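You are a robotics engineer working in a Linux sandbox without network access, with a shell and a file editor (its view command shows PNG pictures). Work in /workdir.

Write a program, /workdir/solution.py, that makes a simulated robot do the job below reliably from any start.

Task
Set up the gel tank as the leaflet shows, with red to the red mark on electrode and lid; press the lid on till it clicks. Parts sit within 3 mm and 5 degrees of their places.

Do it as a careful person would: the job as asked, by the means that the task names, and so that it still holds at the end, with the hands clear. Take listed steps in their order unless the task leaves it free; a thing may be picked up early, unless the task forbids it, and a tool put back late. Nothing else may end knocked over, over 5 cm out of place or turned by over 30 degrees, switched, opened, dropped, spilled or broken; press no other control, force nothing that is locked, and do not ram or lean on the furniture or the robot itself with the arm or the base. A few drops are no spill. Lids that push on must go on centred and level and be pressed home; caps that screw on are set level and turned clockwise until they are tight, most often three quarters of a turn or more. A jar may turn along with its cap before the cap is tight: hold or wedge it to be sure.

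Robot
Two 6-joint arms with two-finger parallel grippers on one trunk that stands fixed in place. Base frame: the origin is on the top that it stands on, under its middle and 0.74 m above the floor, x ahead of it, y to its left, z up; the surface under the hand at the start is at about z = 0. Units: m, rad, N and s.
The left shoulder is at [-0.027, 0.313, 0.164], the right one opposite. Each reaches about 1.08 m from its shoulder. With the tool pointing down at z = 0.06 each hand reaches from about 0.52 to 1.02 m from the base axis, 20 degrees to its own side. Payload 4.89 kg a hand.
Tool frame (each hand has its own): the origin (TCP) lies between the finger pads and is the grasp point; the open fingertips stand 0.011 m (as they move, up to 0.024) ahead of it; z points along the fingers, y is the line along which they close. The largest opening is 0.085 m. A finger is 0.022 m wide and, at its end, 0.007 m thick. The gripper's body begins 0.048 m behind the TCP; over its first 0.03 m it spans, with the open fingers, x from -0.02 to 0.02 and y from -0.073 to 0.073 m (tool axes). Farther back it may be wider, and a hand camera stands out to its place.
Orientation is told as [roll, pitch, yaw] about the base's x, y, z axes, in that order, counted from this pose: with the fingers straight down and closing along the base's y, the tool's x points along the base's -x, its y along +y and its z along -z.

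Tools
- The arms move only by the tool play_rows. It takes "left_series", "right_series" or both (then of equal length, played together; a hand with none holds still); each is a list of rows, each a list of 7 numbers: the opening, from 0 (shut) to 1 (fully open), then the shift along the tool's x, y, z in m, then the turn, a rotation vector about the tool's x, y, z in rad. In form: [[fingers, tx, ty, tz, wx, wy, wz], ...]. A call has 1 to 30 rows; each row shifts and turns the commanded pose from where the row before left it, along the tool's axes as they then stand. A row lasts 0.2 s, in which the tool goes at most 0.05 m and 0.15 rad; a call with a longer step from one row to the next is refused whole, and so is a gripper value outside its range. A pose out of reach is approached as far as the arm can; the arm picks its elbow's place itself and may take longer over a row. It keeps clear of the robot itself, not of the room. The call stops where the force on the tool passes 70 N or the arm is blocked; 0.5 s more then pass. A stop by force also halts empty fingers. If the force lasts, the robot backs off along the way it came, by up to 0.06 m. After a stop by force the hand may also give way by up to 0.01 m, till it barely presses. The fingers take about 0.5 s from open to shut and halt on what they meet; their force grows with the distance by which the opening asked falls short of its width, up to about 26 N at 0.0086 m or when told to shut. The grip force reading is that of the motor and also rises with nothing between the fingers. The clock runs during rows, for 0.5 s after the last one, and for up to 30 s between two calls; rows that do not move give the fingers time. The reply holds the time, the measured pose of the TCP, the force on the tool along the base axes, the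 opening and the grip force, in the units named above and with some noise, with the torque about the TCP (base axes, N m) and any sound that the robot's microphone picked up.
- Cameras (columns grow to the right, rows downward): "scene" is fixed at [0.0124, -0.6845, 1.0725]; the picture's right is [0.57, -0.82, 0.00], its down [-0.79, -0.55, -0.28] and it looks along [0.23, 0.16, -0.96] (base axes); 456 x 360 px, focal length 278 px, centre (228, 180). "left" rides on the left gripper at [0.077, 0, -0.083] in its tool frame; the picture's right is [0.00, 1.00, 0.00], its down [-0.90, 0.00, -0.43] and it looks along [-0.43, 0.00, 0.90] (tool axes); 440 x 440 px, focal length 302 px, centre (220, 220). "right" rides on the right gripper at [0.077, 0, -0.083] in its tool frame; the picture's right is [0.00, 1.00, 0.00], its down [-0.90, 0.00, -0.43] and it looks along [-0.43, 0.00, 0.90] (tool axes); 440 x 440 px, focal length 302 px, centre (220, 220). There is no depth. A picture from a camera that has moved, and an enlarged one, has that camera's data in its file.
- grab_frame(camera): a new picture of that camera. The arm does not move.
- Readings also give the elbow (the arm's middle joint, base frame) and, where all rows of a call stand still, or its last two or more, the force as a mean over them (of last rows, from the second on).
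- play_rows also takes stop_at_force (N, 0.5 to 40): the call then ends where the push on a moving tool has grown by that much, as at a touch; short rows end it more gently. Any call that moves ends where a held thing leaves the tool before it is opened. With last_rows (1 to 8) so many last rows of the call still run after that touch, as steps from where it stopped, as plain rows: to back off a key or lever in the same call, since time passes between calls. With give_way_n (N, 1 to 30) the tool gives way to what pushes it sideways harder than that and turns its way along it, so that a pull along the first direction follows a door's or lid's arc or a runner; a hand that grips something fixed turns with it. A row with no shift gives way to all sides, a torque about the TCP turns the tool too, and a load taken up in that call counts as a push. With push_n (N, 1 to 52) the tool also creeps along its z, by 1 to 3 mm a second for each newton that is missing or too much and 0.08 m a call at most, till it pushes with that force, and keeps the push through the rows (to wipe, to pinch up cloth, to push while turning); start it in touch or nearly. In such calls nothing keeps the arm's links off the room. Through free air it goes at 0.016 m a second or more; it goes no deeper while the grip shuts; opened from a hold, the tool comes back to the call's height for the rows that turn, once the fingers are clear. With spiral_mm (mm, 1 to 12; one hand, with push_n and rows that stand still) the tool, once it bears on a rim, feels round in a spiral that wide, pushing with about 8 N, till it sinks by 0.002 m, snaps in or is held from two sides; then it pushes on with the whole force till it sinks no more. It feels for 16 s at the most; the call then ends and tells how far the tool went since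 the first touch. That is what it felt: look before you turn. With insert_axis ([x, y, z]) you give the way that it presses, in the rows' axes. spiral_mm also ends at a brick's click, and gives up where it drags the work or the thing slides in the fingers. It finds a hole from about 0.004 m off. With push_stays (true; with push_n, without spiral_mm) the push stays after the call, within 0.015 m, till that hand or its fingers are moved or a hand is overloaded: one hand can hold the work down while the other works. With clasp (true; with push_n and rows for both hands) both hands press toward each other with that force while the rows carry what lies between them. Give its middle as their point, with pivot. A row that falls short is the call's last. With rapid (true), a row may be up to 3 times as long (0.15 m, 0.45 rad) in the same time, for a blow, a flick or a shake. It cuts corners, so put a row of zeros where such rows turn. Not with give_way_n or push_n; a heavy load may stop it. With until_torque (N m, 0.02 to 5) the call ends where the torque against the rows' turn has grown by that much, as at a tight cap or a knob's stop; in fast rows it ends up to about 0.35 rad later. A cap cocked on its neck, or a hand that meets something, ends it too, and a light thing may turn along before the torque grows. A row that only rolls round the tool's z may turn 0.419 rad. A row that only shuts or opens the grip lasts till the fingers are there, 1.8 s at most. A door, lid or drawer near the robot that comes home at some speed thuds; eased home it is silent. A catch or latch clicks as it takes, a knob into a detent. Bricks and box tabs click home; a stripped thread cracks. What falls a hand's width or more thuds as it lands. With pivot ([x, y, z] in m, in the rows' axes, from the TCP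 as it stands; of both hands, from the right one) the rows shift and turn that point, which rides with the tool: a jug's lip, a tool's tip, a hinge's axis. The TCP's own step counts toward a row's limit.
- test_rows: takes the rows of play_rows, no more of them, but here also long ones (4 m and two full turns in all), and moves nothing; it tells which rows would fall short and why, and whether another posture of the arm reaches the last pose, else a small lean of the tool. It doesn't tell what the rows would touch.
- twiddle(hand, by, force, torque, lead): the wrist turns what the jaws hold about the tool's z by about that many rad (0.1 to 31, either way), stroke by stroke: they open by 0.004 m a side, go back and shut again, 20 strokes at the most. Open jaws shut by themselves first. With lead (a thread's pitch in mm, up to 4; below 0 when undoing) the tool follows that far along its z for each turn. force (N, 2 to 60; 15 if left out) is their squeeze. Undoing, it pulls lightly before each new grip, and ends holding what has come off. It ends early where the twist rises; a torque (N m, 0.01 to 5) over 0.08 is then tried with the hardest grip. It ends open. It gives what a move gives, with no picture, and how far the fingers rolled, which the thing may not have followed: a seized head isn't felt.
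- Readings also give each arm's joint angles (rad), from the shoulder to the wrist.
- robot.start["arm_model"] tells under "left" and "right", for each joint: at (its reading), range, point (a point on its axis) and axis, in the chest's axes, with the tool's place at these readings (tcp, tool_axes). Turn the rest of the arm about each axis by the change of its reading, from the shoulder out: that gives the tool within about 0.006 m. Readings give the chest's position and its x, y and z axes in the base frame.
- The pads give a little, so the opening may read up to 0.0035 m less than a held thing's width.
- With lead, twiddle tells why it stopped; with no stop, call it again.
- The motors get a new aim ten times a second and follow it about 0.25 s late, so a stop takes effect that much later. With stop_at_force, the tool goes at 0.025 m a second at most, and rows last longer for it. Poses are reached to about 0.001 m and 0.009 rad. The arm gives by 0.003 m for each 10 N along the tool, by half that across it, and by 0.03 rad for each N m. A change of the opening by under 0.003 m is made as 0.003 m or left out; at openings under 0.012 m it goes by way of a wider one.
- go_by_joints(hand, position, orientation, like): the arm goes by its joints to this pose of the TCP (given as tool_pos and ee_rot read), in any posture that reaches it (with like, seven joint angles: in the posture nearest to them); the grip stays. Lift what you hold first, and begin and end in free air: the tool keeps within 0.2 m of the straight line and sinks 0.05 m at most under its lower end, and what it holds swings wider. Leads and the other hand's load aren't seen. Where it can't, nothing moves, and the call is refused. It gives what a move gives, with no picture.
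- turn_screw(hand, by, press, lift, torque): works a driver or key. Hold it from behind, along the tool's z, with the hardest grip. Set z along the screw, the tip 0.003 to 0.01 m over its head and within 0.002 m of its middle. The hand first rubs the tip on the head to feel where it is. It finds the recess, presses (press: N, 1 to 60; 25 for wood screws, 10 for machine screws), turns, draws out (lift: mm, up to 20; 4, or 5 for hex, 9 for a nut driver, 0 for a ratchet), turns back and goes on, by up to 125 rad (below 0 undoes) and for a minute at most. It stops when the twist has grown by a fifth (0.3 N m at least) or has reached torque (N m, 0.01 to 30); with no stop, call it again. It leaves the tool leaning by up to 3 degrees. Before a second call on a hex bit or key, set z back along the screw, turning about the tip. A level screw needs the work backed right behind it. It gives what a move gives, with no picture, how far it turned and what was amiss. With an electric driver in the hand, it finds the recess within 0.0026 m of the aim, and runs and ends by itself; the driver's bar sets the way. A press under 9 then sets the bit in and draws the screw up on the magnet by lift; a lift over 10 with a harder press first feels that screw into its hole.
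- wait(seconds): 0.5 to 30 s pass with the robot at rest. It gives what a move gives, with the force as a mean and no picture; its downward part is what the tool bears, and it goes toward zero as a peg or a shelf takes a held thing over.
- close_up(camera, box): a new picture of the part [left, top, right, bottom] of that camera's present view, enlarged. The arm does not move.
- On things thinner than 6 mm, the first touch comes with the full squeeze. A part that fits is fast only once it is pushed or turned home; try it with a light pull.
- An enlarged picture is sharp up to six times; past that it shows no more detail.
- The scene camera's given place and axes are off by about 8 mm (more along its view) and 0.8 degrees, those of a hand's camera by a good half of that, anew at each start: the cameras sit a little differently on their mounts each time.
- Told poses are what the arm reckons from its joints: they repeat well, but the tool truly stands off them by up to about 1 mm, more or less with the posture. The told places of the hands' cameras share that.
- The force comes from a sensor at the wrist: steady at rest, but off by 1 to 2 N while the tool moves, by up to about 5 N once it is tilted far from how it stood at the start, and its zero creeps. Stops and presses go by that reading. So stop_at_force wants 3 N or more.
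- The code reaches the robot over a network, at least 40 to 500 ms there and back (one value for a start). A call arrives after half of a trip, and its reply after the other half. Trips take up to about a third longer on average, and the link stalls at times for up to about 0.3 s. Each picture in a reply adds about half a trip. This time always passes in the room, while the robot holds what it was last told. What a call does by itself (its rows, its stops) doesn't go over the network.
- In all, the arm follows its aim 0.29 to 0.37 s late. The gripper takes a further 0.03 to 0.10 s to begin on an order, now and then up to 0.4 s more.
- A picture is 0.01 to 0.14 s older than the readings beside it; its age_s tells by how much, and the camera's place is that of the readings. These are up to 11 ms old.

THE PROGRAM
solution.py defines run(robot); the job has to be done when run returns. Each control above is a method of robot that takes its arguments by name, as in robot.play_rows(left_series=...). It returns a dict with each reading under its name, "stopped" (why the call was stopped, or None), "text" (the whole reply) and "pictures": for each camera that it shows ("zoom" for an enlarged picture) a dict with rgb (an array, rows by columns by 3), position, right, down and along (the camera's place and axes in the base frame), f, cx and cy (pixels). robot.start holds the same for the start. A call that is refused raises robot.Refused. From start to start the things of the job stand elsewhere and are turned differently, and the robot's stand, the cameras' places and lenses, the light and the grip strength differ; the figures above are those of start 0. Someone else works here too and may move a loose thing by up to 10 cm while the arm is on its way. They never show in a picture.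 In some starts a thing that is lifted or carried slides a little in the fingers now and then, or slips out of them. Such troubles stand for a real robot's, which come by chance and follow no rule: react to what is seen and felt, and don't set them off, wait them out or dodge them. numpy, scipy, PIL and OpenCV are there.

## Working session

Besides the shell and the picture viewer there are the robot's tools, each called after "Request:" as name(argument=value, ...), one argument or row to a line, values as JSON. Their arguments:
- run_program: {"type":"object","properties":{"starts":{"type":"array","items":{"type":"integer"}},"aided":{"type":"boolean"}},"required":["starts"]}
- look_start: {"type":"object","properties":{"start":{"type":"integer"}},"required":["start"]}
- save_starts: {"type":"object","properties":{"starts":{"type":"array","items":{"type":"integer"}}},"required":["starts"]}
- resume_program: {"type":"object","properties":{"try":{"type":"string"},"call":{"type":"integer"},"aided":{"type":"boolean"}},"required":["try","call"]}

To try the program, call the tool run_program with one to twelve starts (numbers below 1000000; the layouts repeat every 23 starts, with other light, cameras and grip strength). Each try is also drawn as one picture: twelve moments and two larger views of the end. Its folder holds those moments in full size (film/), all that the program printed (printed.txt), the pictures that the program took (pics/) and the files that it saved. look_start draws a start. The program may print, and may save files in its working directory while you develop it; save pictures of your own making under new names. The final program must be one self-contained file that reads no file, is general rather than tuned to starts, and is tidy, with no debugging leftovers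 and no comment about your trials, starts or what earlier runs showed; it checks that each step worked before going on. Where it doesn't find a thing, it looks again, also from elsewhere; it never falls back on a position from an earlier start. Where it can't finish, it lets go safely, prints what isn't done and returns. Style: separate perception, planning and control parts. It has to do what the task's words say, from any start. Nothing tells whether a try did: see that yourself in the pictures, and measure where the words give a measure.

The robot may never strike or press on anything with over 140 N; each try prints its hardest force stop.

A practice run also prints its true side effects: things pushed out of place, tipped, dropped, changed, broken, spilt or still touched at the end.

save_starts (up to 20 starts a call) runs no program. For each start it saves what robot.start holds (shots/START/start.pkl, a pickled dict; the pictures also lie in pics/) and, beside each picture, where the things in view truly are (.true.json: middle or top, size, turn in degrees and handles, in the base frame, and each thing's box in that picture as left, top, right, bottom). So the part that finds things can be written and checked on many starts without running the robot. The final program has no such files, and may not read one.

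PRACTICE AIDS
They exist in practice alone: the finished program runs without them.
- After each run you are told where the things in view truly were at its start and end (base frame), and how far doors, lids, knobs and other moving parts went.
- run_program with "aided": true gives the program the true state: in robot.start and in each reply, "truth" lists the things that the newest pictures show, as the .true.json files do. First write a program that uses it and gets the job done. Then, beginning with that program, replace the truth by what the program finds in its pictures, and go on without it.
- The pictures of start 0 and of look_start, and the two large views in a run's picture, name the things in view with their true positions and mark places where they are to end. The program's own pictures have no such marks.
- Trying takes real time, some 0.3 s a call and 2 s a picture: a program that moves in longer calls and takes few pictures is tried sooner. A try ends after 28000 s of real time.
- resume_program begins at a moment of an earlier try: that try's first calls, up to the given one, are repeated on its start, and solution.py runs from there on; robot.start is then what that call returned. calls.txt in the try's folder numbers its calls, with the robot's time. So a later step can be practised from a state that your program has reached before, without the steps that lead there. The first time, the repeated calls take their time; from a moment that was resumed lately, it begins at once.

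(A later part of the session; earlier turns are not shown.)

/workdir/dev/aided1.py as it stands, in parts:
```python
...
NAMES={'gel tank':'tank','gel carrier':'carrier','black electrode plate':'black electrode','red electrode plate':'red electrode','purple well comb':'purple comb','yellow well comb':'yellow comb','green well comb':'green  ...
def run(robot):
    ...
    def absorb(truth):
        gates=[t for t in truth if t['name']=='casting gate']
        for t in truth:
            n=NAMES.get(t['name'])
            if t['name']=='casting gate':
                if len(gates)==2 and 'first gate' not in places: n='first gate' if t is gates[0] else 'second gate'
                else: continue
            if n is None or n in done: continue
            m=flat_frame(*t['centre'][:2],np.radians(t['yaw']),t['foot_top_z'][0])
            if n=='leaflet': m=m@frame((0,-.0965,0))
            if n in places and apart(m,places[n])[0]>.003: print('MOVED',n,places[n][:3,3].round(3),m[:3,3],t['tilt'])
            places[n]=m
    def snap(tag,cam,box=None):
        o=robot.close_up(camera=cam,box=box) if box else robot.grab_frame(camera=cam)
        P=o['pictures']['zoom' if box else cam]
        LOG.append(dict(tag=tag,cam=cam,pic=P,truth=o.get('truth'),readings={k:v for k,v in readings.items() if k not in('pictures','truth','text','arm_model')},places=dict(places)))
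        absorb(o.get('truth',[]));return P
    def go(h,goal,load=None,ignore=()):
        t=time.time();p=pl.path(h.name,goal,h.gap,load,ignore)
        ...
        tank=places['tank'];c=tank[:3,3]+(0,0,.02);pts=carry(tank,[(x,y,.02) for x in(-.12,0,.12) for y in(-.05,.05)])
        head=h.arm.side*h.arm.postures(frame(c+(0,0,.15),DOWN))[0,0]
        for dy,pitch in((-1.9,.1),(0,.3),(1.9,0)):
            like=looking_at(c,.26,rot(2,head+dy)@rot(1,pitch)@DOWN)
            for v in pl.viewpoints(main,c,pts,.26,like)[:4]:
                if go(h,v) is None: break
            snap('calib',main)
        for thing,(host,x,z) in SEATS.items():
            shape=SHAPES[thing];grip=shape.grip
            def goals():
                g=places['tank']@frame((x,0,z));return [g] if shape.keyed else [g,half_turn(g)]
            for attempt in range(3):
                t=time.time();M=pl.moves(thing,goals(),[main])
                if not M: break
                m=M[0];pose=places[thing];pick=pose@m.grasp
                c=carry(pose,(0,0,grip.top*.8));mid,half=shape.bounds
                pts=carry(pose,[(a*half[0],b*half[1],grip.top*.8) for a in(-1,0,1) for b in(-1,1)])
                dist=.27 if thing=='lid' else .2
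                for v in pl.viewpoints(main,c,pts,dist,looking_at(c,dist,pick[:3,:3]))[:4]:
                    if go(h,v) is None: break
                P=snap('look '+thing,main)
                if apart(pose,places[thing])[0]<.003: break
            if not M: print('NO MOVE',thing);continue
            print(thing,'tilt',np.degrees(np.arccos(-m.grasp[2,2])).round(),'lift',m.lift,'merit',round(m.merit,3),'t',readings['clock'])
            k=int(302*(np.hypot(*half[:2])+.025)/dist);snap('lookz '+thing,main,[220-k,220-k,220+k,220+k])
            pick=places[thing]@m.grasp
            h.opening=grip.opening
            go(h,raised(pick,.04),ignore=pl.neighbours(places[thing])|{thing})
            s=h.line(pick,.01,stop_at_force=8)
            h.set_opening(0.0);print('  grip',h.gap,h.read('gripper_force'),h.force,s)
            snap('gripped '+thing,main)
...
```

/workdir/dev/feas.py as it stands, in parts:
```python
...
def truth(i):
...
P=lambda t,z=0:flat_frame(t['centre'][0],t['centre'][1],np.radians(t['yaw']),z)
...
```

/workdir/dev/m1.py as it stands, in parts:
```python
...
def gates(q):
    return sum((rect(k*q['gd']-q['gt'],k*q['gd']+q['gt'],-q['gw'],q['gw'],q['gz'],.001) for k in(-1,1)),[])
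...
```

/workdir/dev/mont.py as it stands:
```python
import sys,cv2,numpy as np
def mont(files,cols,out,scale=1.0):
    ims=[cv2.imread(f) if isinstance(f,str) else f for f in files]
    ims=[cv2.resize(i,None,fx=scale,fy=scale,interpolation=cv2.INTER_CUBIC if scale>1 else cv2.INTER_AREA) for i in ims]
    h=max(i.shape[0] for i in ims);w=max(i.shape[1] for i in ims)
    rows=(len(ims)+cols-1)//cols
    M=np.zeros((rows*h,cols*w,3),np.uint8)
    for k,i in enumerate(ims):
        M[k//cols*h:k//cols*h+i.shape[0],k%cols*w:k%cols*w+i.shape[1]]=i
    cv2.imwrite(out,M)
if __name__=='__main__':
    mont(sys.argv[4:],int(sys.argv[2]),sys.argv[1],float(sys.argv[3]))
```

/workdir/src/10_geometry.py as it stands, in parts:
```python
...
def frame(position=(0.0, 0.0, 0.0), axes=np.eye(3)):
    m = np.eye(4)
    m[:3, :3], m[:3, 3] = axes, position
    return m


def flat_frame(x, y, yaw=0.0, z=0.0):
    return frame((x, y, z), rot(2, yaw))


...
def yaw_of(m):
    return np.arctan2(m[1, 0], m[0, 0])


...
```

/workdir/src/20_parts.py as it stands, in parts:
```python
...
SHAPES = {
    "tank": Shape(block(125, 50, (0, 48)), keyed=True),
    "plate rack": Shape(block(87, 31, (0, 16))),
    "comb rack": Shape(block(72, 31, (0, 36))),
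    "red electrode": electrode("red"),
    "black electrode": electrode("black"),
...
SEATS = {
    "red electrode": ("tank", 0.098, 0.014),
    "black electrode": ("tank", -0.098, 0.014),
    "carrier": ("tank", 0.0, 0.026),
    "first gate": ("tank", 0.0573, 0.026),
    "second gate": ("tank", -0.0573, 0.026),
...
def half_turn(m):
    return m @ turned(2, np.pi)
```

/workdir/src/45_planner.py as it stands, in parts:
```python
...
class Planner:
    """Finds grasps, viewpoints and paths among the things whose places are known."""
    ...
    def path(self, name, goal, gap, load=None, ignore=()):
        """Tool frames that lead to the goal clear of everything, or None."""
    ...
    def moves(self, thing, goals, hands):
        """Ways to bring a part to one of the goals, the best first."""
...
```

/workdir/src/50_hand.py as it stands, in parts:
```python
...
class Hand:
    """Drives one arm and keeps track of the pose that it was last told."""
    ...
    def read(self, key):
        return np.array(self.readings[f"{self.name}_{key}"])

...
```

```bash
cd /workdir && ls runs/009_start1 runs/009_start1/* | head -80; cat runs/009_start1/printed.txt; python3 - <<'E'
import pickle
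L=pickle.load(open('runs/009_start1/log.pkl','rb'))
print(len(L),[l['tag'] for l in L])
for t in L[0]['truth']: print(t)
E
cat dev/feas.py dev/showlog.py
```

```text
runs/009_start1/calls.txt
runs/009_start1/film.png
runs/009_start1/log.pkl
runs/009_start1/printed.txt
runs/009_start1/solution.py

runs/009_start1:
calls.txt
film
film.png
log.pkl
pics
printed.txt
solution.py

runs/009_start1/film:
00_0s.png
01_6s.png
02_10s.png
03_15s.png
04_22s.png
05_23s.png
06_33s.png
07_43s.png
08_49s.png
09_54s.png
10_61s.png
11_66s.png

runs/009_start1/pics:
000_left.json
000_left.png
000_right.json
000_right.png
000_scene.json
000_scene.png
006_left.json
006_left.png
007_scene.json
007_scene.png
008_zoom.json
008_zoom.png
009_zoom.json
009_zoom.png
010_zoom.json
010_zoom.png
012_left.json
012_left.png
013_zoom.json
013_zoom.png
015_zoom.json
015_zoom.png
016_zoom.json
016_zoom.png
019_left.json
019_left.png
020_scene.json
020_scene.png
021_zoom.json
021_zoom.png
022_zoom.json
022_zoom.png
023_zoom.json
023_zoom.png
025_left.json
025_left.png
028_left.json
028_left.png
031_left.json
031_left.png
034_left.json
034_left.png
035_zoom.json
035_zoom.png
040_left.json
040_left.png
044_left.json
044_left.png
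045_zoom.json
045_zoom.png
lookout 86.38760351886589 [0.51 0.29 0.43] 0.2s
lookout 36.10505594468734 [0.66 0.29 0.43] 0.1s
lookout 21.205605671494578 [0.66 0.55 0.43] 0.1s
['black electrode', 'carrier', 'first gate', 'green comb', 'leaflet', 'lid', 'purple comb', 'red electrode', 'tank', 'yellow comb']
NO MOVE red electrode
NO MOVE black electrode
carrier tilt 0.0 lift 0.08 merit 0.052 t 43.5
  grip 0.0562 35.8 [ 0.6 -0.4  0.3] None
  lifted 0.0562 [ 0.4  0.2 -1.2] None
  inserted [-0.1 -0.2 -0.2] [-0.8  1.1  8.6] 0.0562 None
  truth [('gel tank', [0.63, 0.283, 0.024], 133.0, 0), ('gel carrier', [0.631, 0.283, 0.044], 133.0, 0)] want [0.63  0.283 0.026]
NO MOVE first gate
Traceback (most recent call last):
  File "solution.py", line 721, in run
    t=time.time();M=pl.moves(thing,goals(),[main])
                    ~~~~~~~~^^^^^^^^^^^^^^^^^^^^^^
  File "solution.py", line 476, in moves
    shape, pose = SHAPES[thing], self.places[thing]
                                 ~~~~~~~~~~~^^^^^^^
KeyError: 'second gate'
23 ['survey', 'scene', 'surveyz', 'surveyz', 'surveyz', 'survey', 'surveyz', 'surveyz', 'surveyz', 'survey', 'scene', 'surveyz', 'surveyz', 'surveyz', 'calib', 'calib', 'calib', 'look carrier', 'lookz carrier', 'gripped carrier', 'hover carrier', 'hoverz carrier', 'placed carrier']
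{'name': 'gel tank', 'centre': [0.63, 0.283, 0.024], 'size': [0.25, 0.1, 0.048], 'yaw': 133.0, 'tilt': 0, 'foot_top_z': [0.0, 0.048]}
{'name': 'gel carrier', 'centre': [0.503, 0.197, 0.018], 'size': [0.1, 0.056, 0.036], 'yaw': 163.0, 'tilt': 0, 'foot_top_z': [0.0, 0.036]}
{'name': 'black electrode plate', 'centre': [0.238, 0.153, 0.038], 'size': [0.008, 0.056, 0.067], 'yaw': 45.0, 'tilt': 0, 'foot_top_z': [0.004, 0.071]}
{'name': 'red electrode plate', 'centre': [0.268, 0.183, 0.038], 'size': [0.008, 0.056, 0.067], 'yaw': 45.0, 'tilt': 0, 'foot_top_z': [0.004, 0.071]}
{'name': 'casting gate', 'centre': [0.298, 0.213, 0.025], 'size': [0.006, 0.056, 0.042], 'yaw': 45.0, 'tilt': 0, 'foot_top_z': [0.004, 0.046]}
{'name': 'casting gate', 'centre': [0.327, 0.243, 0.025], 'size': [0.006, 0.056, 0.042], 'yaw': 45.0, 'tilt': 0, 'foot_top_z': [0.004, 0.046]}
{'name': 'green well comb', 'centre': [0.786, 0.546, 0.028], 'size': [0.005, 0.056, 0.044], 'yaw': 45.0, 'tilt': 0, 'foot_top_z': [0.006, 0.05]}
{'name': 'yellow well comb', 'centre': [0.727, 0.486, 0.028], 'size': [0.005, 0.056, 0.044], 'yaw': 45.0, 'tilt': 0, 'foot_top_z': [0.006, 0.05]}
{'name': 'purple well comb', 'centre': [0.757, 0.516, 0.028], 'size': [0.005, 0.056, 0.044], 'yaw': 45.0, 'tilt': 0, 'foot_top_z': [0.006, 0.05]}
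{'name': 'safety lid', 'centre': [0.652, 0.699, 0.032], 'size': [0.222, 0.074, 0.064], 'yaw': 1.0, 'tilt': 0, 'foot_top_z': [0.0, 0.064]}
{'name': 'gel tank leaflet', 'centre': [0.359, 0.51, 0.133], 'size': [0.42, 0.193, 0.265], 'yaw': 41.0, 'tilt': 0, 'foot_top_z': [0.0, 0.265]}
import json,pickle,sys
for f in ('00_head','10_geometry','40_arm'): exec(open(f'src/{f}.py').read())
def truth(i):
    th={}
    for k in (i,i+23,i+46,i+69):
      for c in ('scene','left','right'):
        try: T=json.load(open(f'shots/{k}/pics/000_{c}.true.json'))['things']
        except: continue
        seen=set()
        for t in T:
            n=t['name']
            if n in seen: n+='2'
            seen.add(n); th.setdefault(n,t)
    return th
P=lambda t,z=0:flat_frame(t['centre'][0],t['centre'][1],np.radians(t['yaw']),z)
if __name__=='__main__':
  s=pickle.load(open('shots/0/start.pkl','rb'));arms={h:Arm(h,s) for h in('left','right')}
  for h,a in arms.items():
    q=np.delete(s['arm_model'][h]['at'],2);T=a.tools(q);print(T[0,:3,3],s[h+'_tool_pos'],a.postures(T)-q)
  mast=beads((0,0,0.05),(-0.2,0,0.8),0.07,12)
  for i in range(23):
    th=truth(i);tank=P(th['gel tank']);leaf=P(th['gel tank leaflet'])@frame((0,-.0965,0)) if 'gel tank leaflet' in th else None
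    ops=[('R','red electrode plate',.056,.098,.066,1,.02),('B','black electrode plate',.056,-.098,.066,1,.02),('C','gel carrier',.036,0,.062,0,.07),('G','casting gate',.046,.057,.068,1,.02),('G','casting gate2',.046,-.057,.068,1,.02),
      ('p','purple well comb',.05,.028,.076,1,.02),('g','green well comb',.05,-.028,.076,1,.02),('L','safety lid',.064,0,.104,0,.03)]
    out=[]
    h='left' if th['gel tank']['centre'][1]>0 else 'right';a=arms[h]
    def clear(T,gap):
        q=a.postures(T);sl=a.slack(q)
        if sl.min()<0.03: return -1,'J'
        b=a.body(q,hand_beads(gap))
        d=dict(s=gap_between(join(b['hand'],b['wrist']),b['foot']).min(),u=gap_between(b['hand'],join(b['upper'],b['fore'])).min(),m=gap_between(join(*b.values()),(mast[None,:,:3],mast[:,3])).min())
        if leaf is not None:d['l']=gap_to_leaflet(join(b['upper'],b['fore'],b['wrist'],b['hand']),leaf).min()
        k=min(d,key=d.get);return d[k],k
    for tag,n,zt,x,zp,thin,gap in ops:
        best=[]
        for tilt in (0,10,-10,20,-20,30,-30,40,-40):
          for f in(0,np.pi):
            for f2 in ((0,np.pi) if tag!='L' else (0,)):
              G=turned(2,f+thin*np.pi/2)@frame((0,0,-.008))@turned(1,np.radians(tilt))@frame((0,0,.018),DOWN)
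              A=P(th[n],zt)@G;B=tank@flat_frame(x,0,f2,zp)@G
              c1=clear([A,raised(A,.045)],gap);c2=clear([B,raised(B,.055)],gap)
              c=min(c1,c2);best.append((min(c[0],.03)-abs(tilt)*2e-4,c[0],tilt,c[1]+('P' if c1<c2 else 'T')))
        b=max(best);out.append(f"{tag}:{b[1]*1e3:.0f}/{b[2]}{b[3]}" if b[0]<.0299 else f"{tag}:ok")
    print(i,h,'' if leaf is not None else 'noleaf',' '.join(out))
import pickle,sys,cv2
from mont import mont
L=pickle.load(open(sys.argv[1],'rb'))
idx=eval(sys.argv[2]) if len(sys.argv)>2 else range(len(L))
ims=[]
for i in idx:
    im=L[i]['pic']['rgb'][...,::-1].copy();cv2.putText(im,f"{i} {L[i]['tag']}",(3,14),0,0.45,(0,0,255),1);ims.append(im)
mont(ims,int(sys.argv[3]) if len(sys.argv)>3 else 4,'dev/m.png',float(sys.argv[4]) if len(sys.argv)>4 else 1)
```

```bash
cd /workdir && python3 - <<'E'
s=open('dev/aided1.py').read()
s=s.replace("""                if len(gates)==2 and 'first gate' not in places: n='first gate' if t is gates[0] else 'second gate'
                else: continue
""","""                if len(gates)==2 and 'second gate' not in places and 'first gate' not in done: n='first gate' if t is gates[0] else 'second gate'
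                else: continue
""")
s=s.replace("""            places[n]=m
    def snap""","""            places[n]=m
        if 'plate rack' not in places and all(k in places for k in('red electrode','black electrode','first gate','second gate')):
            c=np.mean([places[k][:2,3] for k in('red electrode','black electrode','first gate','second gate')],axis=0)
            places['plate rack']=flat_frame(*c,yaw_of(places['red electrode']))
        if 'comb rack' not in places and 'purple comb' in places:
            places['comb rack']=flat_frame(*places['purple comb'][:2,3],yaw_of(places['purple comb']))
    def snap""")
s=s.replace("""            if not M: print('NO MOVE',thing);continue""","""            if not M: print('NO MOVE',thing);continue""")
s=s.replace("""            shape=SHAPES[thing];grip=shape.grip
""","""            shape=SHAPES[thing];grip=shape.grip
            if thing not in places: print('UNKNOWN',thing);continue
""")
open('dev/aided1.py','w').write(s)
E
cat > dev/build.sh <<'E'
#!/bin/bash
cd /workdir; cat src/00_head.py src/10_geometry.py src/20_parts.py src/40_arm.py src/45_planner.py src/50_hand.py dev/aided1.py > solution.py
E
chmod +x dev/build.sh; dev/build.sh
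cat > dev/t1.py <<'E'
import sys;sys.path.insert(0,'dev')
from feas import truth,P
exec(open('solution.py').read())
class R: pass
for i in (1,6):
    r=R();r.start=pickle.load(open(f'shots/{i}/start.pkl','rb'))
    readings=dict(r.start);hands={n:Hand(r,n,readings) for n in('left','right')}
    th=truth(i);places={}
    for n,t in th.items():
        k={**NAMES,'casting gate':'first gate','casting gate2':'second gate'}.get(n)
        if k: places[k]=P(t,t['foot_top_z'][0])
    places['leaflet']=places['leaflet']@frame((0,-.0965,0))
    c=np.mean([places[k][:2,3] for k in('red electrode','black electrode','first gate','second gate')],axis=0)
    places['plate rack']=flat_frame(*c,yaw_of(places['red electrode']))
    places['comb rack']=flat_frame(*places['purple comb'][:2,3],yaw_of(places['purple comb']))
    pl=Planner(hands,places)
    for thing,(host,x,z) in SEATS.items():
        g=places['tank']@frame((x,0,z));G=[g] if SHAPES[thing].keyed else [g,half_turn(g)]
        t=time.time();M=pl.moves(thing,G,['left' if i==1 else 'right'])
        print(i,thing,len(M),M and (np.degrees(np.arccos(-M[0].grasp[2,2])).round(),M[0].merit),time.time()-t)
E
python3 dev/t1.py
```

```text
1 red electrode 24 (np.float64(0.0), np.float64(0.05189790695086157)) 0.05329322814941406
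1 black electrode 24 (np.float64(0.0), np.float64(0.05202885539312011)) 0.05216097831726074
1 carrier 18 (np.float64(0.0), np.float64(0.05224560387840678)) 0.03784680366516113
1 first gate 20 (np.float64(0.0), np.float64(0.05056988983849471)) 0.046447038650512695
1 second gate 20 (np.float64(8.0), np.float64(0.048421263484806784)) 0.04637861251831055
1 purple comb 28 (np.float64(0.0), np.float64(0.051784050655591295)) 0.05721139907836914
1 yellow comb 28 (np.float64(0.0), np.float64(0.05180933440959338)) 0.05747413635253906
1 green comb 32 (np.float64(0.0), np.float64(0.05096543360700969)) 0.06318950653076172
1 lid 10 (np.float64(0.0), np.float64(0.027781121521149553)) 0.043961286544799805Traceback (most recent call last):
  File "/workdir/dev/t1.py", line 12, in <module>
    places['leaflet']=places['leaflet']@frame((0,-.0965,0))
                      ~~~~~~^^^^^^^^^^^
KeyError: 'leaflet'
```

Request:
run_program(
  starts=[1,6],
  aided=true,
)

```text
start 1: the program ran to its end; ended at 168 s after 103 calls; force stops 0; side effects: none; picture: runs/010_start1/film.png
truly, at the start (base frame, m): gel tank middle [0.63, 0.283, 0.024], turned 133.0 degrees; gel carrier middle [0.503, 0.197, 0.018], turned 163.0 degrees; black electrode plate middle [0.238, 0.153, 0.038], turned 45.0 degrees; red electrode plate middle [0.268, 0.183, 0.038], turned 45.0 degrees; casting gate middle [0.298, 0.213, 0.025], turned 45.0 degrees; casting gate middle [0.327, 0.243, 0.025], turned 45.0 degrees; green well comb middle [0.786, 0.546, 0.028], turned 45.0 degrees; yellow well comb middle [0.727, 0.486, 0.028], turned 45.0 degrees; purple well comb middle [0.757, 0.516, 0.028], turned 45.0 degrees; safety lid middle [0.652, 0.699, 0.032], turned 1.0 degrees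; gel tank leaflet middle [0.359, 0.51, 0.133], turned 41.0 degrees
truly, at the end (base frame, m): gel tank middle [0.63, 0.283, 0.024], turned 133.0 degrees; gel carrier middle [0.63, 0.283, 0.044], turned 133.0 degrees; black electrode plate middle [0.697, 0.211, 0.048], turned 133.0 degrees; red electrode plate middle [0.563, 0.355, 0.048], turned 133.0 degrees; casting gate middle [0.591, 0.325, 0.047], turned 133.0 degrees; casting gate middle [0.473, 0.211, 0.003], turned 73.0 degrees; green well comb middle [0.786, 0.546, 0.028], turned 45.0 degrees; yellow well comb middle [0.727, 0.486, 0.028], turned 45.0 degrees; purple well comb middle [0.757, 0.516, 0.028], turned 45.0 degrees; safety lid middle [0.652, 0.699, 0.032], turned 1.0 degrees; gel tank leaflet middle [0.359, 0.51, 0.133], turned 41.0 degrees
lookout 86.38760351886589 [0.51 0.29 0.43] 0.2s
lookout 36.10505594468734 [0.66 0.29 0.43] 0.2s
lookout 21.20997074482338 [0.66 0.55 0.43] 0.1s
['black electrode', 'carrier', 'comb rack', 'first gate', 'green comb', 'leaflet', 'lid', 'plate rack', 'purple comb', 'red electrode', 'second gate', 'tank', 'yellow comb']
red electrode tilt 0.0 lift 0.08 merit 0.052 t 44.0
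  grip 0.0079 36.3 [0.1 0.  0.6] None
  lifted 0.0079 [ 0.4  0.3 -0.6] None
  inserted [ 0.3 -0.5  4.3] [0.  0.2 1.4] 0.0079 stopped in row 11 (left hand): the force
  truth [('red electrode plate', [0.563, 0.355, 0.048], 133.0, 0)] want [0.5632 0.3547 0.014 ]
black electrode tilt 0.0 lift 0.08 merit 0.052 t 71.5
  grip 0.0079 35.6 [0.3 0.1 0.5] None
  lifted 0.0079 [ 0.6  0.1 -0.4] None
  inserted [-0.7 -0.6 -0.4] [-1.5  0.1  5.7] 0.0079 None
  truth [('black electrode plate', [0.697, 0.211, 0.048], 133.0, 0)] want [0.6968 0.2113 0.014 ]
carrier tilt 0.0 lift 0.08 merit 0.052 t 99.2
  grip 0.0562 35.3 [0.2 0.4 3. ] None
  lifted 0.0562 [ 0.4  0.2 -0.8] None
  inserted [-0.4 -0.3  0.5] [-0.1  0.   1.8] 0.0562 stopped in row 8 (left hand): the force 
  truth [('gel tank', [0.63, 0.283, 0.024], 133.0, 0), ('gel carrier', [0.63, 0.283, 0.044], 133.0, 0)] want [0.63  0.283 0.026]
first gate tilt 0.0 lift 0.08 merit 0.051 t 125.0
  grip 0.0061 34.5 [0.2 0.4 1.1] None
  lifted 0.0061 [ 0.4  0.5 -0.2] None
  inserted [-0.4 -0.5  0.3] [ 0.8 -0.3  1.2] 0.0061 stopped in row 8 (left hand): the force 
  truth [('casting gate', [0.591, 0.325, 0.047], 133.0, 0)] want [0.5909 0.3249 0.026 ]
second gate tilt 8.0 lift 0.08 merit 0.048 t 152.4
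  grip 0.0061 34.6 [0.5 0.2 0.5] None
  lifted 0.0061 [ 0.8 -0.1 -0.5] None
  go 13 plan 0.1s [0.1426 0.6233] stopped in row 8 (left hand): the held thing left the tool; the commanded pose is now the measured one
clock: 164.4
left_tool_pos: [0.5345, 0.2274, 0.1476]
left_ee_rot: [-0.005, 0.115, 0.127]
left_ft_force: [0.5, -0.4, 0.5]
left_moment: [0.08, 0.08, -0.03]
left_finger_gap: 0.0
left_gripper_force: 29.3
left_joint angles: [0.105, 0.173, 0.0, 1.885, 1.946, 1.539, 0.232]
left_elbow: [0.1321, 0.405, 0.582

start 6: the program ran to its end; ended at 239 s after 180 calls; force stops 0; side effects: none; picture: runs/010_start6/film.png
truly, at the start (base frame, m): gel tank middle [0.279, -0.504, 0.024], turned 18.0 degrees; gel carrier middle [0.215, -0.283, 0.018], turned -161.0 degrees; black electrode plate middle [0.34, -0.177, 0.038], turned -90.0 degrees; red electrode plate middle [0.34, -0.219, 0.038], turned -90.0 degrees; casting gate middle [0.34, -0.261, 0.025], turned -90.0 degrees; casting gate middle [0.34, -0.303, 0.025], turned -90.0 degrees; green well comb middle [0.23, -0.842, 0.028], turned -90.0 degrees; yellow well comb middle [0.23, -0.758, 0.028], turned -90.0 degrees; purple well comb middle [0.23, -0.8, 0.028], turned -90.0 degrees; safety lid middle [0.393, -0.869, 0.032], turned 136.0 degrees; scrap dish middle [0.29, 0.1, 0.013], turned -90.0 degrees; crusted electrode middle [0.42, 0.2, 0.023], turned -90.0 degrees
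truly, at the end (base frame, m): gel tank middle [0.276, -0.5, 0.024], turned 16.0 degrees; gel carrier middle [0.276, -0.501, 0.044], turned -164.0 degrees; black electrode plate middle [0.181, -0.527, 0.048], turned -164.0 degrees; red electrode plate middle [0.37, -0.473, 0.048], turned -164.0 degrees; casting gate middle [0.33, -0.484, 0.047], turned -164.0 degrees; casting gate middle [0.222, -0.516, 0.047], turned -164.0 degrees; green well comb middle [0.249, -0.508, 0.054], turned 16.0 degrees; yellow well comb middle [0.276, -0.5, 0.054], turned 16.0 degrees; purple well comb middle [0.303, -0.493, 0.054], turned 16.0 degrees; safety lid middle [0.285, -0.51, 0.103], turned 35.0 degrees; gel tank leaflet middle [0.56, -0.436, 0.133], turned -84.0 degrees
8
  grip 0.0061 25.3 [0.  0.2 0.1] None
  lifted 0.0061 [ 0.3  0.5 -1.4] None
  inserted [ 0.   0.1 -0.1] [ 0.1 -0.7  0.4] 0.0061 stopped in row 8 (right hand): the force
  truth [('casting gate', [0.333, -0.487, 0.047], -162.0, 0)] want [ 0.3335 -0.4863  0.026 ]
second gate tilt 24.0 lift 0.08 merit 0.042 t 123.8
  grip 0.0061 25.4 [ 0.6  0.9 -0.3] None
  lifted 0.0061 [-0.3  0.3 -2. ] None
  inserted [-0.6  0.4  0.4] [ 0.2 -0.7  1.3] 0.0061 stopped in row 8 (right hand): the force
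  truth [('casting gate', [0.225, -0.522, 0.047], -162.0, 0)] want [ 0.2245 -0.5217  0.026 ]
purple comb tilt 8.0 lift 0.08 merit 0.044 t 144.5
  grip 0.0048 24.2 [ 0.3 -0.6  0.2] None
  lifted 0.0048 [ 0.  -0.9 -1.1] None
  inserted [ 0.5 -0.2  4.9] [0.6 0.2 1.5] 0.0048 stopped in row 10 (right hand): the forc
  truth [('purple well comb', [0.306, -0.495, 0.054], 18.0, 0)] want [ 0.3056 -0.4953  0.032 ]
yellow comb tilt 16.0 lift 0.08 merit 0.045 t 167.6
  grip 0.0048 24.5 [-0.1 -0.5  0.8] None
  lifted 0.0048 [ 0.  -0.7 -0.9] None
  inserted [ 0.4 -0.9 -0.1] [0.9 0.5 1.1] 0.0048 stopped in row 10 (right hand): the forc
  truth [('gel tank', [0.279, -0.504, 0.024], 18.0, 0), ('gel carrier', [0.279, -0.504, 0.044], -162.0, 0), ('yellow well comb', [0.279, -0.505, 0.054], 18.0, 0)] want [ 0.279 -0.504  0.032]
green comb tilt 16.0 lift 0.08 merit 0.043 t 190.8
  grip 0.0048 24.3 [-0.4 -1.6  0.4] None
  lifted 0.0048 [-0.7 -0.5 -1.1] None
  inserted [-0.2 -0.4  4.6] [-0.3  1.   2. ] 0.0048 stopped in row 10 (right hand): the forc
  truth [('green well comb', [0.252, -0.513, 0.054], 18.0, 0)] want [ 0.2524 -0.5127  0.032 ]
lid tilt 8.0 lift 0.08 merit 0.041 t 212.0
  grip 0.0141 26.0 [-0.3  0.6  0.2] None
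  lifted 0.0141 [-0.5 -0.4 -2.8] None
  go 18 plan 0.1s [0.0127 0.0269] None
MOVED tank [ 0.279 -0.504  0.   ] [ 0.277 -0.5   -0.001] 7
  inserted [ 5.9 -9.1 37. ] [-14.3   3.7 -25.3] 0.0189 stopped in row 3 (right hand): the force
  press [ 5.8 -9.7 36.8] [-13.6   3.1 -21.3] 0.0189 None []
  press [ 6.1 -9.8 36.1] [-13.6   1.8 -13.2] 0.0189 None []
  press [  6.7 -10.5  35.1] [-14.4   0.7  -8. ] 0.0189 None []
  press [  7.4 -10.   34.2] [-13.7  -0.4  -0.4] 0.0189 None []
  press [  7.8 -11.   33.4] [-11.9  -0.5   4.3] 0.0191 None []
  press [  8.1 -11.6  32.7] [-13.8  -2.7  10.7] 0.0191 None []
  truth [('gel tank', [0.276, -0.5, 0.024], 16.0, 0), ('gel carrier', [0.276, -0.501, 0.044], -164.0, 0), ('yellow well comb', [0.276, -0.5, 0.054], 16.0, 0)] want [ 0.276 -0.5    0.04 ]
```

View /workdir/runs/010_start6/film.png

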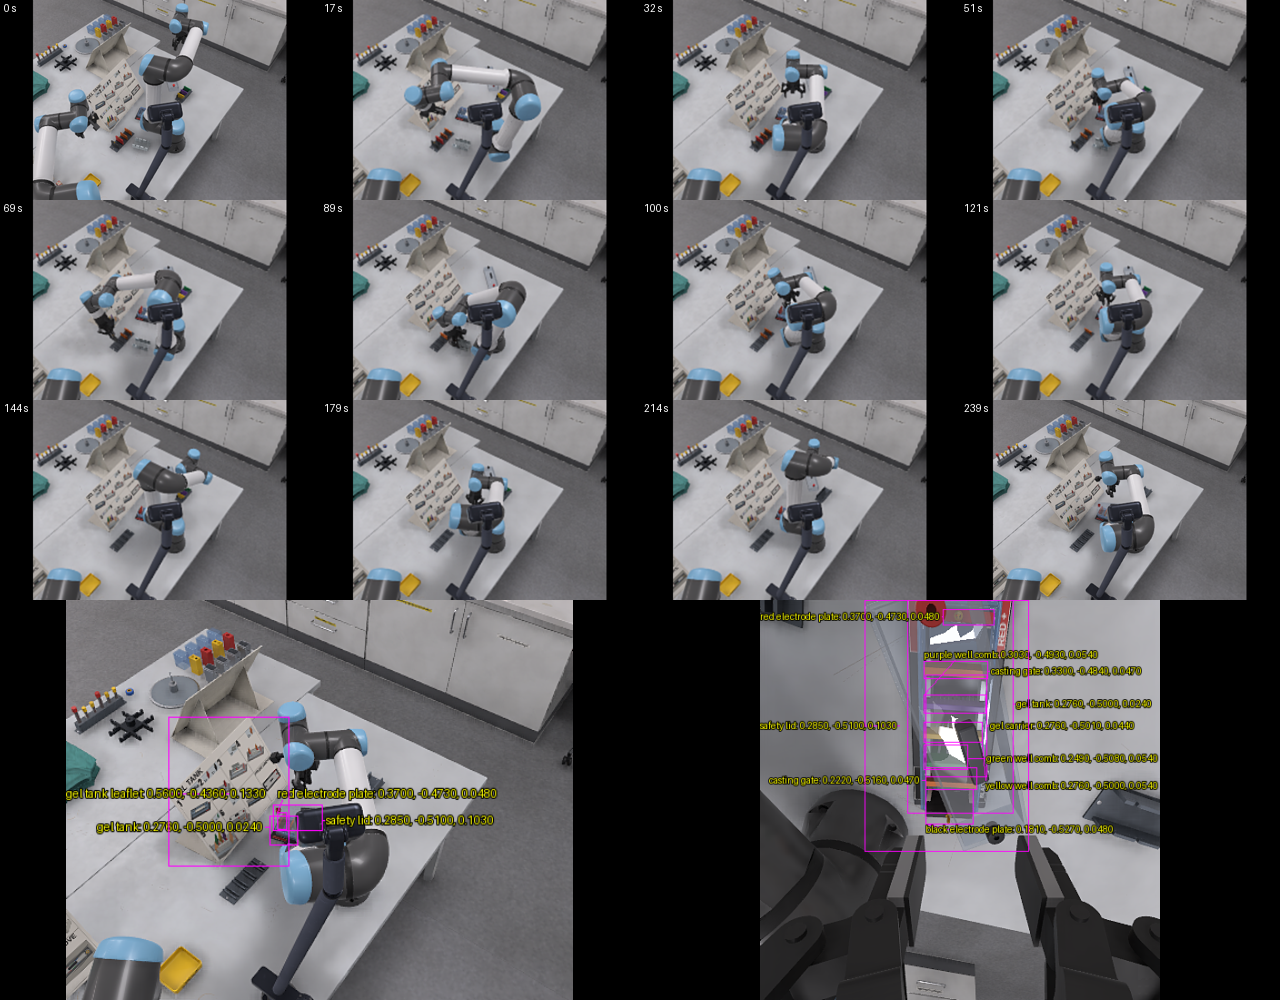

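```bash
cd /workdir; cat runs/010_start6/printed.txt; tail -30 runs/010_start6/calls.txt | cut -c1-250; python3 - <<'E'
import pickle
L=pickle.load(open('runs/010_start6/log.pkl','rb'))
print(len(L),[(i,l['tag']) for i,l in enumerate(L)])
L=pickle.load(open('runs/010_start1/log.pkl','rb'))
print(len(L),[(i,l['tag']) for i,l in enumerate(L)])
E
```

```text
lookout 86.25506777974148 [ 0.45 -0.68  0.43] 0.1s
lookout 28.813616518103903 [ 0.66 -0.55  0.43] 0.3s
lookout 25.69952939962964 [ 0.28 -0.17  0.43] 0.3s
['black electrode', 'carrier', 'comb rack', 'first gate', 'green comb', 'leaflet', 'lid', 'plate rack', 'purple comb', 'red electrode', 'second gate', 'tank', 'yellow comb']
red electrode tilt 0.0 lift 0.08 merit 0.052 t 40.6
  grip 0.008 26.3 [-0.1 -0.4  0. ] None
  lifted 0.008 [ 0.6  0.3 -1.4] None
  inserted [-0.6  0.1  6. ] [ 0.  -0.7  1.6] 0.008 stopped in row 11 (right hand): the forc
  truth [('red electrode plate', [0.372, -0.473, 0.048], -162.0, 0)] want [ 0.3722 -0.4737  0.014 ]
black electrode tilt 30.0 lift 0.08 merit 0.039 t 62.1
  grip 0.008 26.7 [ 0.9  1.3 -0.4] None
  lifted 0.008 [ 0.8  0.7 -1.8] None
  inserted [ 0.2 -0.1  0.3] [1.2 1.1 1.1] 0.008 stopped in row 11 (right hand): the forc
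  truth [('black electrode plate', [0.186, -0.535, 0.048], -162.0, 0)] want [ 0.1858 -0.5343  0.014 ]
carrier tilt 24.0 lift 0.08 merit 0.042 t 83.2
  grip 0.0561 26.9 [ 0.6  0.2 -0.9] None
  lifted 0.0561 [ 0.8  0.8 -2.4] None
  inserted [-0. -0.  0.] [ 0.4 -0.8  1.6] 0.0561 stopped in row 8 (right hand): the force
  truth [('gel tank', [0.279, -0.504, 0.024], 18.0, 0), ('gel carrier', [0.279, -0.504, 0.044], -162.0, 0)] want [ 0.279 -0.504  0.026]
first gate tilt 8.0 lift 0.08 merit 0.049 t 102.8
  grip 0.0061 25.3 [0.  0.2 0.1] None
  lifted 0.0061 [ 0.3  0.5 -1.4] None
  inserted [ 0.   0.1 -0.1] [ 0.1 -0.7  0.4] 0.0061 stopped in row 8 (right hand): the force
  truth [('casting gate', [0.333, -0.487, 0.047], -162.0, 0)] want [ 0.3335 -0.4863  0.026 ]
second gate tilt 24.0 lift 0.08 merit 0.042 t 123.8
  grip 0.0061 25.4 [ 0.6  0.9 -0.3] None
  lifted 0.0061 [-0.3  0.3 -2. ] None
  inserted [-0.6  0.4  0.4] [ 0.2 -0.7  1.3] 0.0061 stopped in row 8 (right hand): the force
  truth [('casting gate', [0.225, -0.522, 0.047], -162.0, 0)] want [ 0.2245 -0.5217  0.026 ]
purple comb tilt 8.0 lift 0.08 merit 0.044 t 144.5
  grip 0.0048 24.2 [ 0.3 -0.6  0.2] None
  lifted 0.0048 [ 0.  -0.9 -1.1] None
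  inserted [ 0.5 -0.2  4.9] [0.6 0.2 1.5] 0.0048 stopped in row 10 (right hand): the forc
  truth [('purple well comb', [0.306, -0.495, 0.054], 18.0, 0)] want [ 0.3056 -0.4953  0.032 ]
yellow comb tilt 16.0 lift 0.08 merit 0.045 t 167.6
  grip 0.0048 24.5 [-0.1 -0.5  0.8] None
  lifted 0.0048 [ 0.  -0.7 -0.9] None
  inserted [ 0.4 -0.9 -0.1] [0.9 0.5 1.1] 0.0048 stopped in row 10 (right hand): the forc
  truth [('gel tank', [0.279, -0.504, 0.024], 18.0, 0), ('gel carrier', [0.279, -0.504, 0.044], -162.0, 0), ('yellow well comb', [0.279, -0.505, 0.054], 18.0, 0)] want [ 0.279 -0.504  0.032]
green comb tilt 16.0 lift 0.08 merit 0.043 t 190.8
  grip 0.0048 24.3 [-0.4 -1.6  0.4] None
  lifted 0.0048 [-0.7 -0.5 -1.1] None
  inserted [-0.2 -0.4  4.6] [-0.3  1.   2. ] 0.0048 stopped in row 10 (right hand): the forc
  truth [('green well comb', [0.252, -0.513, 0.054], 18.0, 0)] want [ 0.2524 -0.5127  0.032 ]
lid tilt 8.0 lift 0.08 merit 0.041 t 212.0
  grip 0.0141 26.0 [-0.3  0.6  0.2] None
  lifted 0.0141 [-0.5 -0.4 -2.8] None
  go 18 plan 0.1s [0.0127 0.0269] None
MOVED tank [ 0.279 -0.504  0.   ] [ 0.277 -0.5   -0.001] 7
  inserted [ 5.9 -9.1 37. ] [-14.3   3.7 -25.3] 0.0189 stopped in row 3 (right hand): the force
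  press [ 5.8 -9.7 36.8] [-13.6   3.1 -21.3] 0.0189 None []
  press [ 6.1 -9.8 36.1] [-13.6   1.8 -13.2] 0.0189 None []
  press [  6.7 -10.5  35.1] [-14.4   0.7  -8. ] 0.0189 None []
  press [  7.4 -10.   34.2] [-13.7  -0.4  -0.4] 0.0189 None []
  press [  7.8 -11.   33.4] [-11.9  -0.5   4.3] 0.0191 None []
  press [  8.1 -11.6  32.7] [-13.8  -2.7  10.7] 0.0191 None []
  truth [('gel tank', [0.276, -0.5, 0.024], 16.0, 0), ('gel carrier', [0.276, -0.501, 0.044], -164.0, 0), ('yellow well comb', [0.276, -0.5, 0.054], 16.0, 0)] want [ 0.276 -0.5    0.04 ]
151 203.4 s play_rows
152 206.2 s play_rows
153 207.5 s play_rows
154 209.2 s play_rows
155 209.3 s grab_frame
156 212.0 s play_rows
157 212.1 s grab_frame
158 212.2 s close_up
159 213.6 s play_rows
160 215.9 s play_rows
161 217.2 s play_rows
162 217.3 s grab_frame
163 219.3 s play_rows
164 223.7 s play_rows
165 223.8 s grab_frame
166 223.9 s close_up
167 224.9 s play_rows
168 226.0 s play_rows
169 227.2 s play_rows
170 228.3 s play_rows
171 229.4 s play_rows
172 230.6 s play_rows
173 231.7 s play_rows
174 232.8 s play_rows
175 233.7 s play_rows
176 236.0 s play_rows
177 237.7 s play_rows
178 237.8 s grab_frame
179 238.9 s play_rows
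180 239.0 s grab_frame
72 [(0, 'survey'), (1, 'scene'), (2, 'surveyz'), (3, 'surveyz'), (4, 'surveyz'), (5, 'survey'), (6, 'surveyz'), (7, 'surveyz'), (8, 'surveyz'), (9, 'survey'), (10, 'scene'), (11, 'surveyz'), (12, 'surveyz'), (13, 'surveyz'), (14, 'calib'), (15, 'calib'), (16, 'calib'), (17, 'look red electrode'), (18, 'lookz red electrode'), (19, 'gripped red electrode'), (20, 'hover red electrode'), (21, 'hoverz red electrode'), (22, 'placed red electrode'), (23, 'look black electrode'), (24, 'lookz black electrode'), (25, 'gripped black electrode'), (26, 'hover black electrode'), (27, 'hoverz black electrode'), (28, 'placed black electrode'), (29, 'look carrier'), (30, 'lookz carrier'), (31, 'gripped carrier'), (32, 'hover carrier'), (33, 'hoverz carrier'), (34, 'placed carrier'), (35, 'look first gate'), (36, 'lookz first gate'), (37, 'gripped first gate'), (38, 'hover first gate'), (39, 'hoverz first gate'), (40, 'placed first gate'), (41, 'look second gate'), (42, 'lookz second gate'), (43, 'gripped second gate'), (44, 'hover second gate'), (45, 'hoverz second gate'), (46, 'placed second gate'), (47, 'look purple comb'), (48, 'lookz purple comb'), (49, 'gripped purple comb'), (50, 'hover purple comb'), (51, 'hoverz purple comb'), (52, 'placed purple comb'), (53, 'look yellow comb'), (54, 'lookz yellow comb'), (55, 'gripped yellow comb'), (56, 'hover yellow comb'), (57, 'hoverz yellow comb'), (58, 'placed yellow comb'), (59, 'look green comb'), (60, 'lookz green comb'), (61, 'gripped green comb'), (62, 'hover green comb'), (63, 'hoverz green comb'), (64, 'placed green comb'), (65, 'look lid'), (66, 'lookz lid'), (67, 'gripped lid'), (68, 'hover lid'), (69, 'hoverz lid'), (70, 'placed lid'), (71, 'end')]
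47 [(0, 'survey'), (1, 'scene'), (2, 'surveyz'), (3, 'surveyz'), (4, 'surveyz'), (5, 'survey'), (6, 'surveyz'), (7, 'surveyz'), (8, 'surveyz'), (9, 'survey'), (10, 'scene'), (11, 'surveyz'), (12, 'surveyz'), (13, 'surveyz'), (14, 'calib'), (15, 'calib'), (16, 'calib'), (17, 'look red electrode'), (18, 'lookz red electrode'), (19, 'gripped red electrode'), (20, 'hover red electrode'), (21, 'hoverz red electrode'), (22, 'placed red electrode'), (23, 'look black electrode'), (24, 'lookz black electrode'), (25, 'gripped black electrode'), (26, 'hover black electrode'), (27, 'hoverz black electrode'), (28, 'placed black electrode'), (29, 'look carrier'), (30, 'lookz carrier'), (31, 'gripped carrier'), (32, 'hover carrier'), (33, 'hoverz carrier'), (34, 'placed carrier'), (35, 'look first gate'), (36, 'lookz first gate'), (37, 'gripped first gate'), (38, 'hover first gate'), (39, 'hoverz first gate'), (40, 'placed first gate'), (41, 'look second gate'), (42, 'lookz second gate'), (43, 'gripped second gate'), (44, 'lost'), (45, 'lost'), (46, 'end')]
```

```bash
cd /workdir && python3 dev/showlog.py runs/010_start6/log.pkl "[64,65,66,67,68,69,70,62,63,56,57,61]" 4 0.9
```

```text
(no output)
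```

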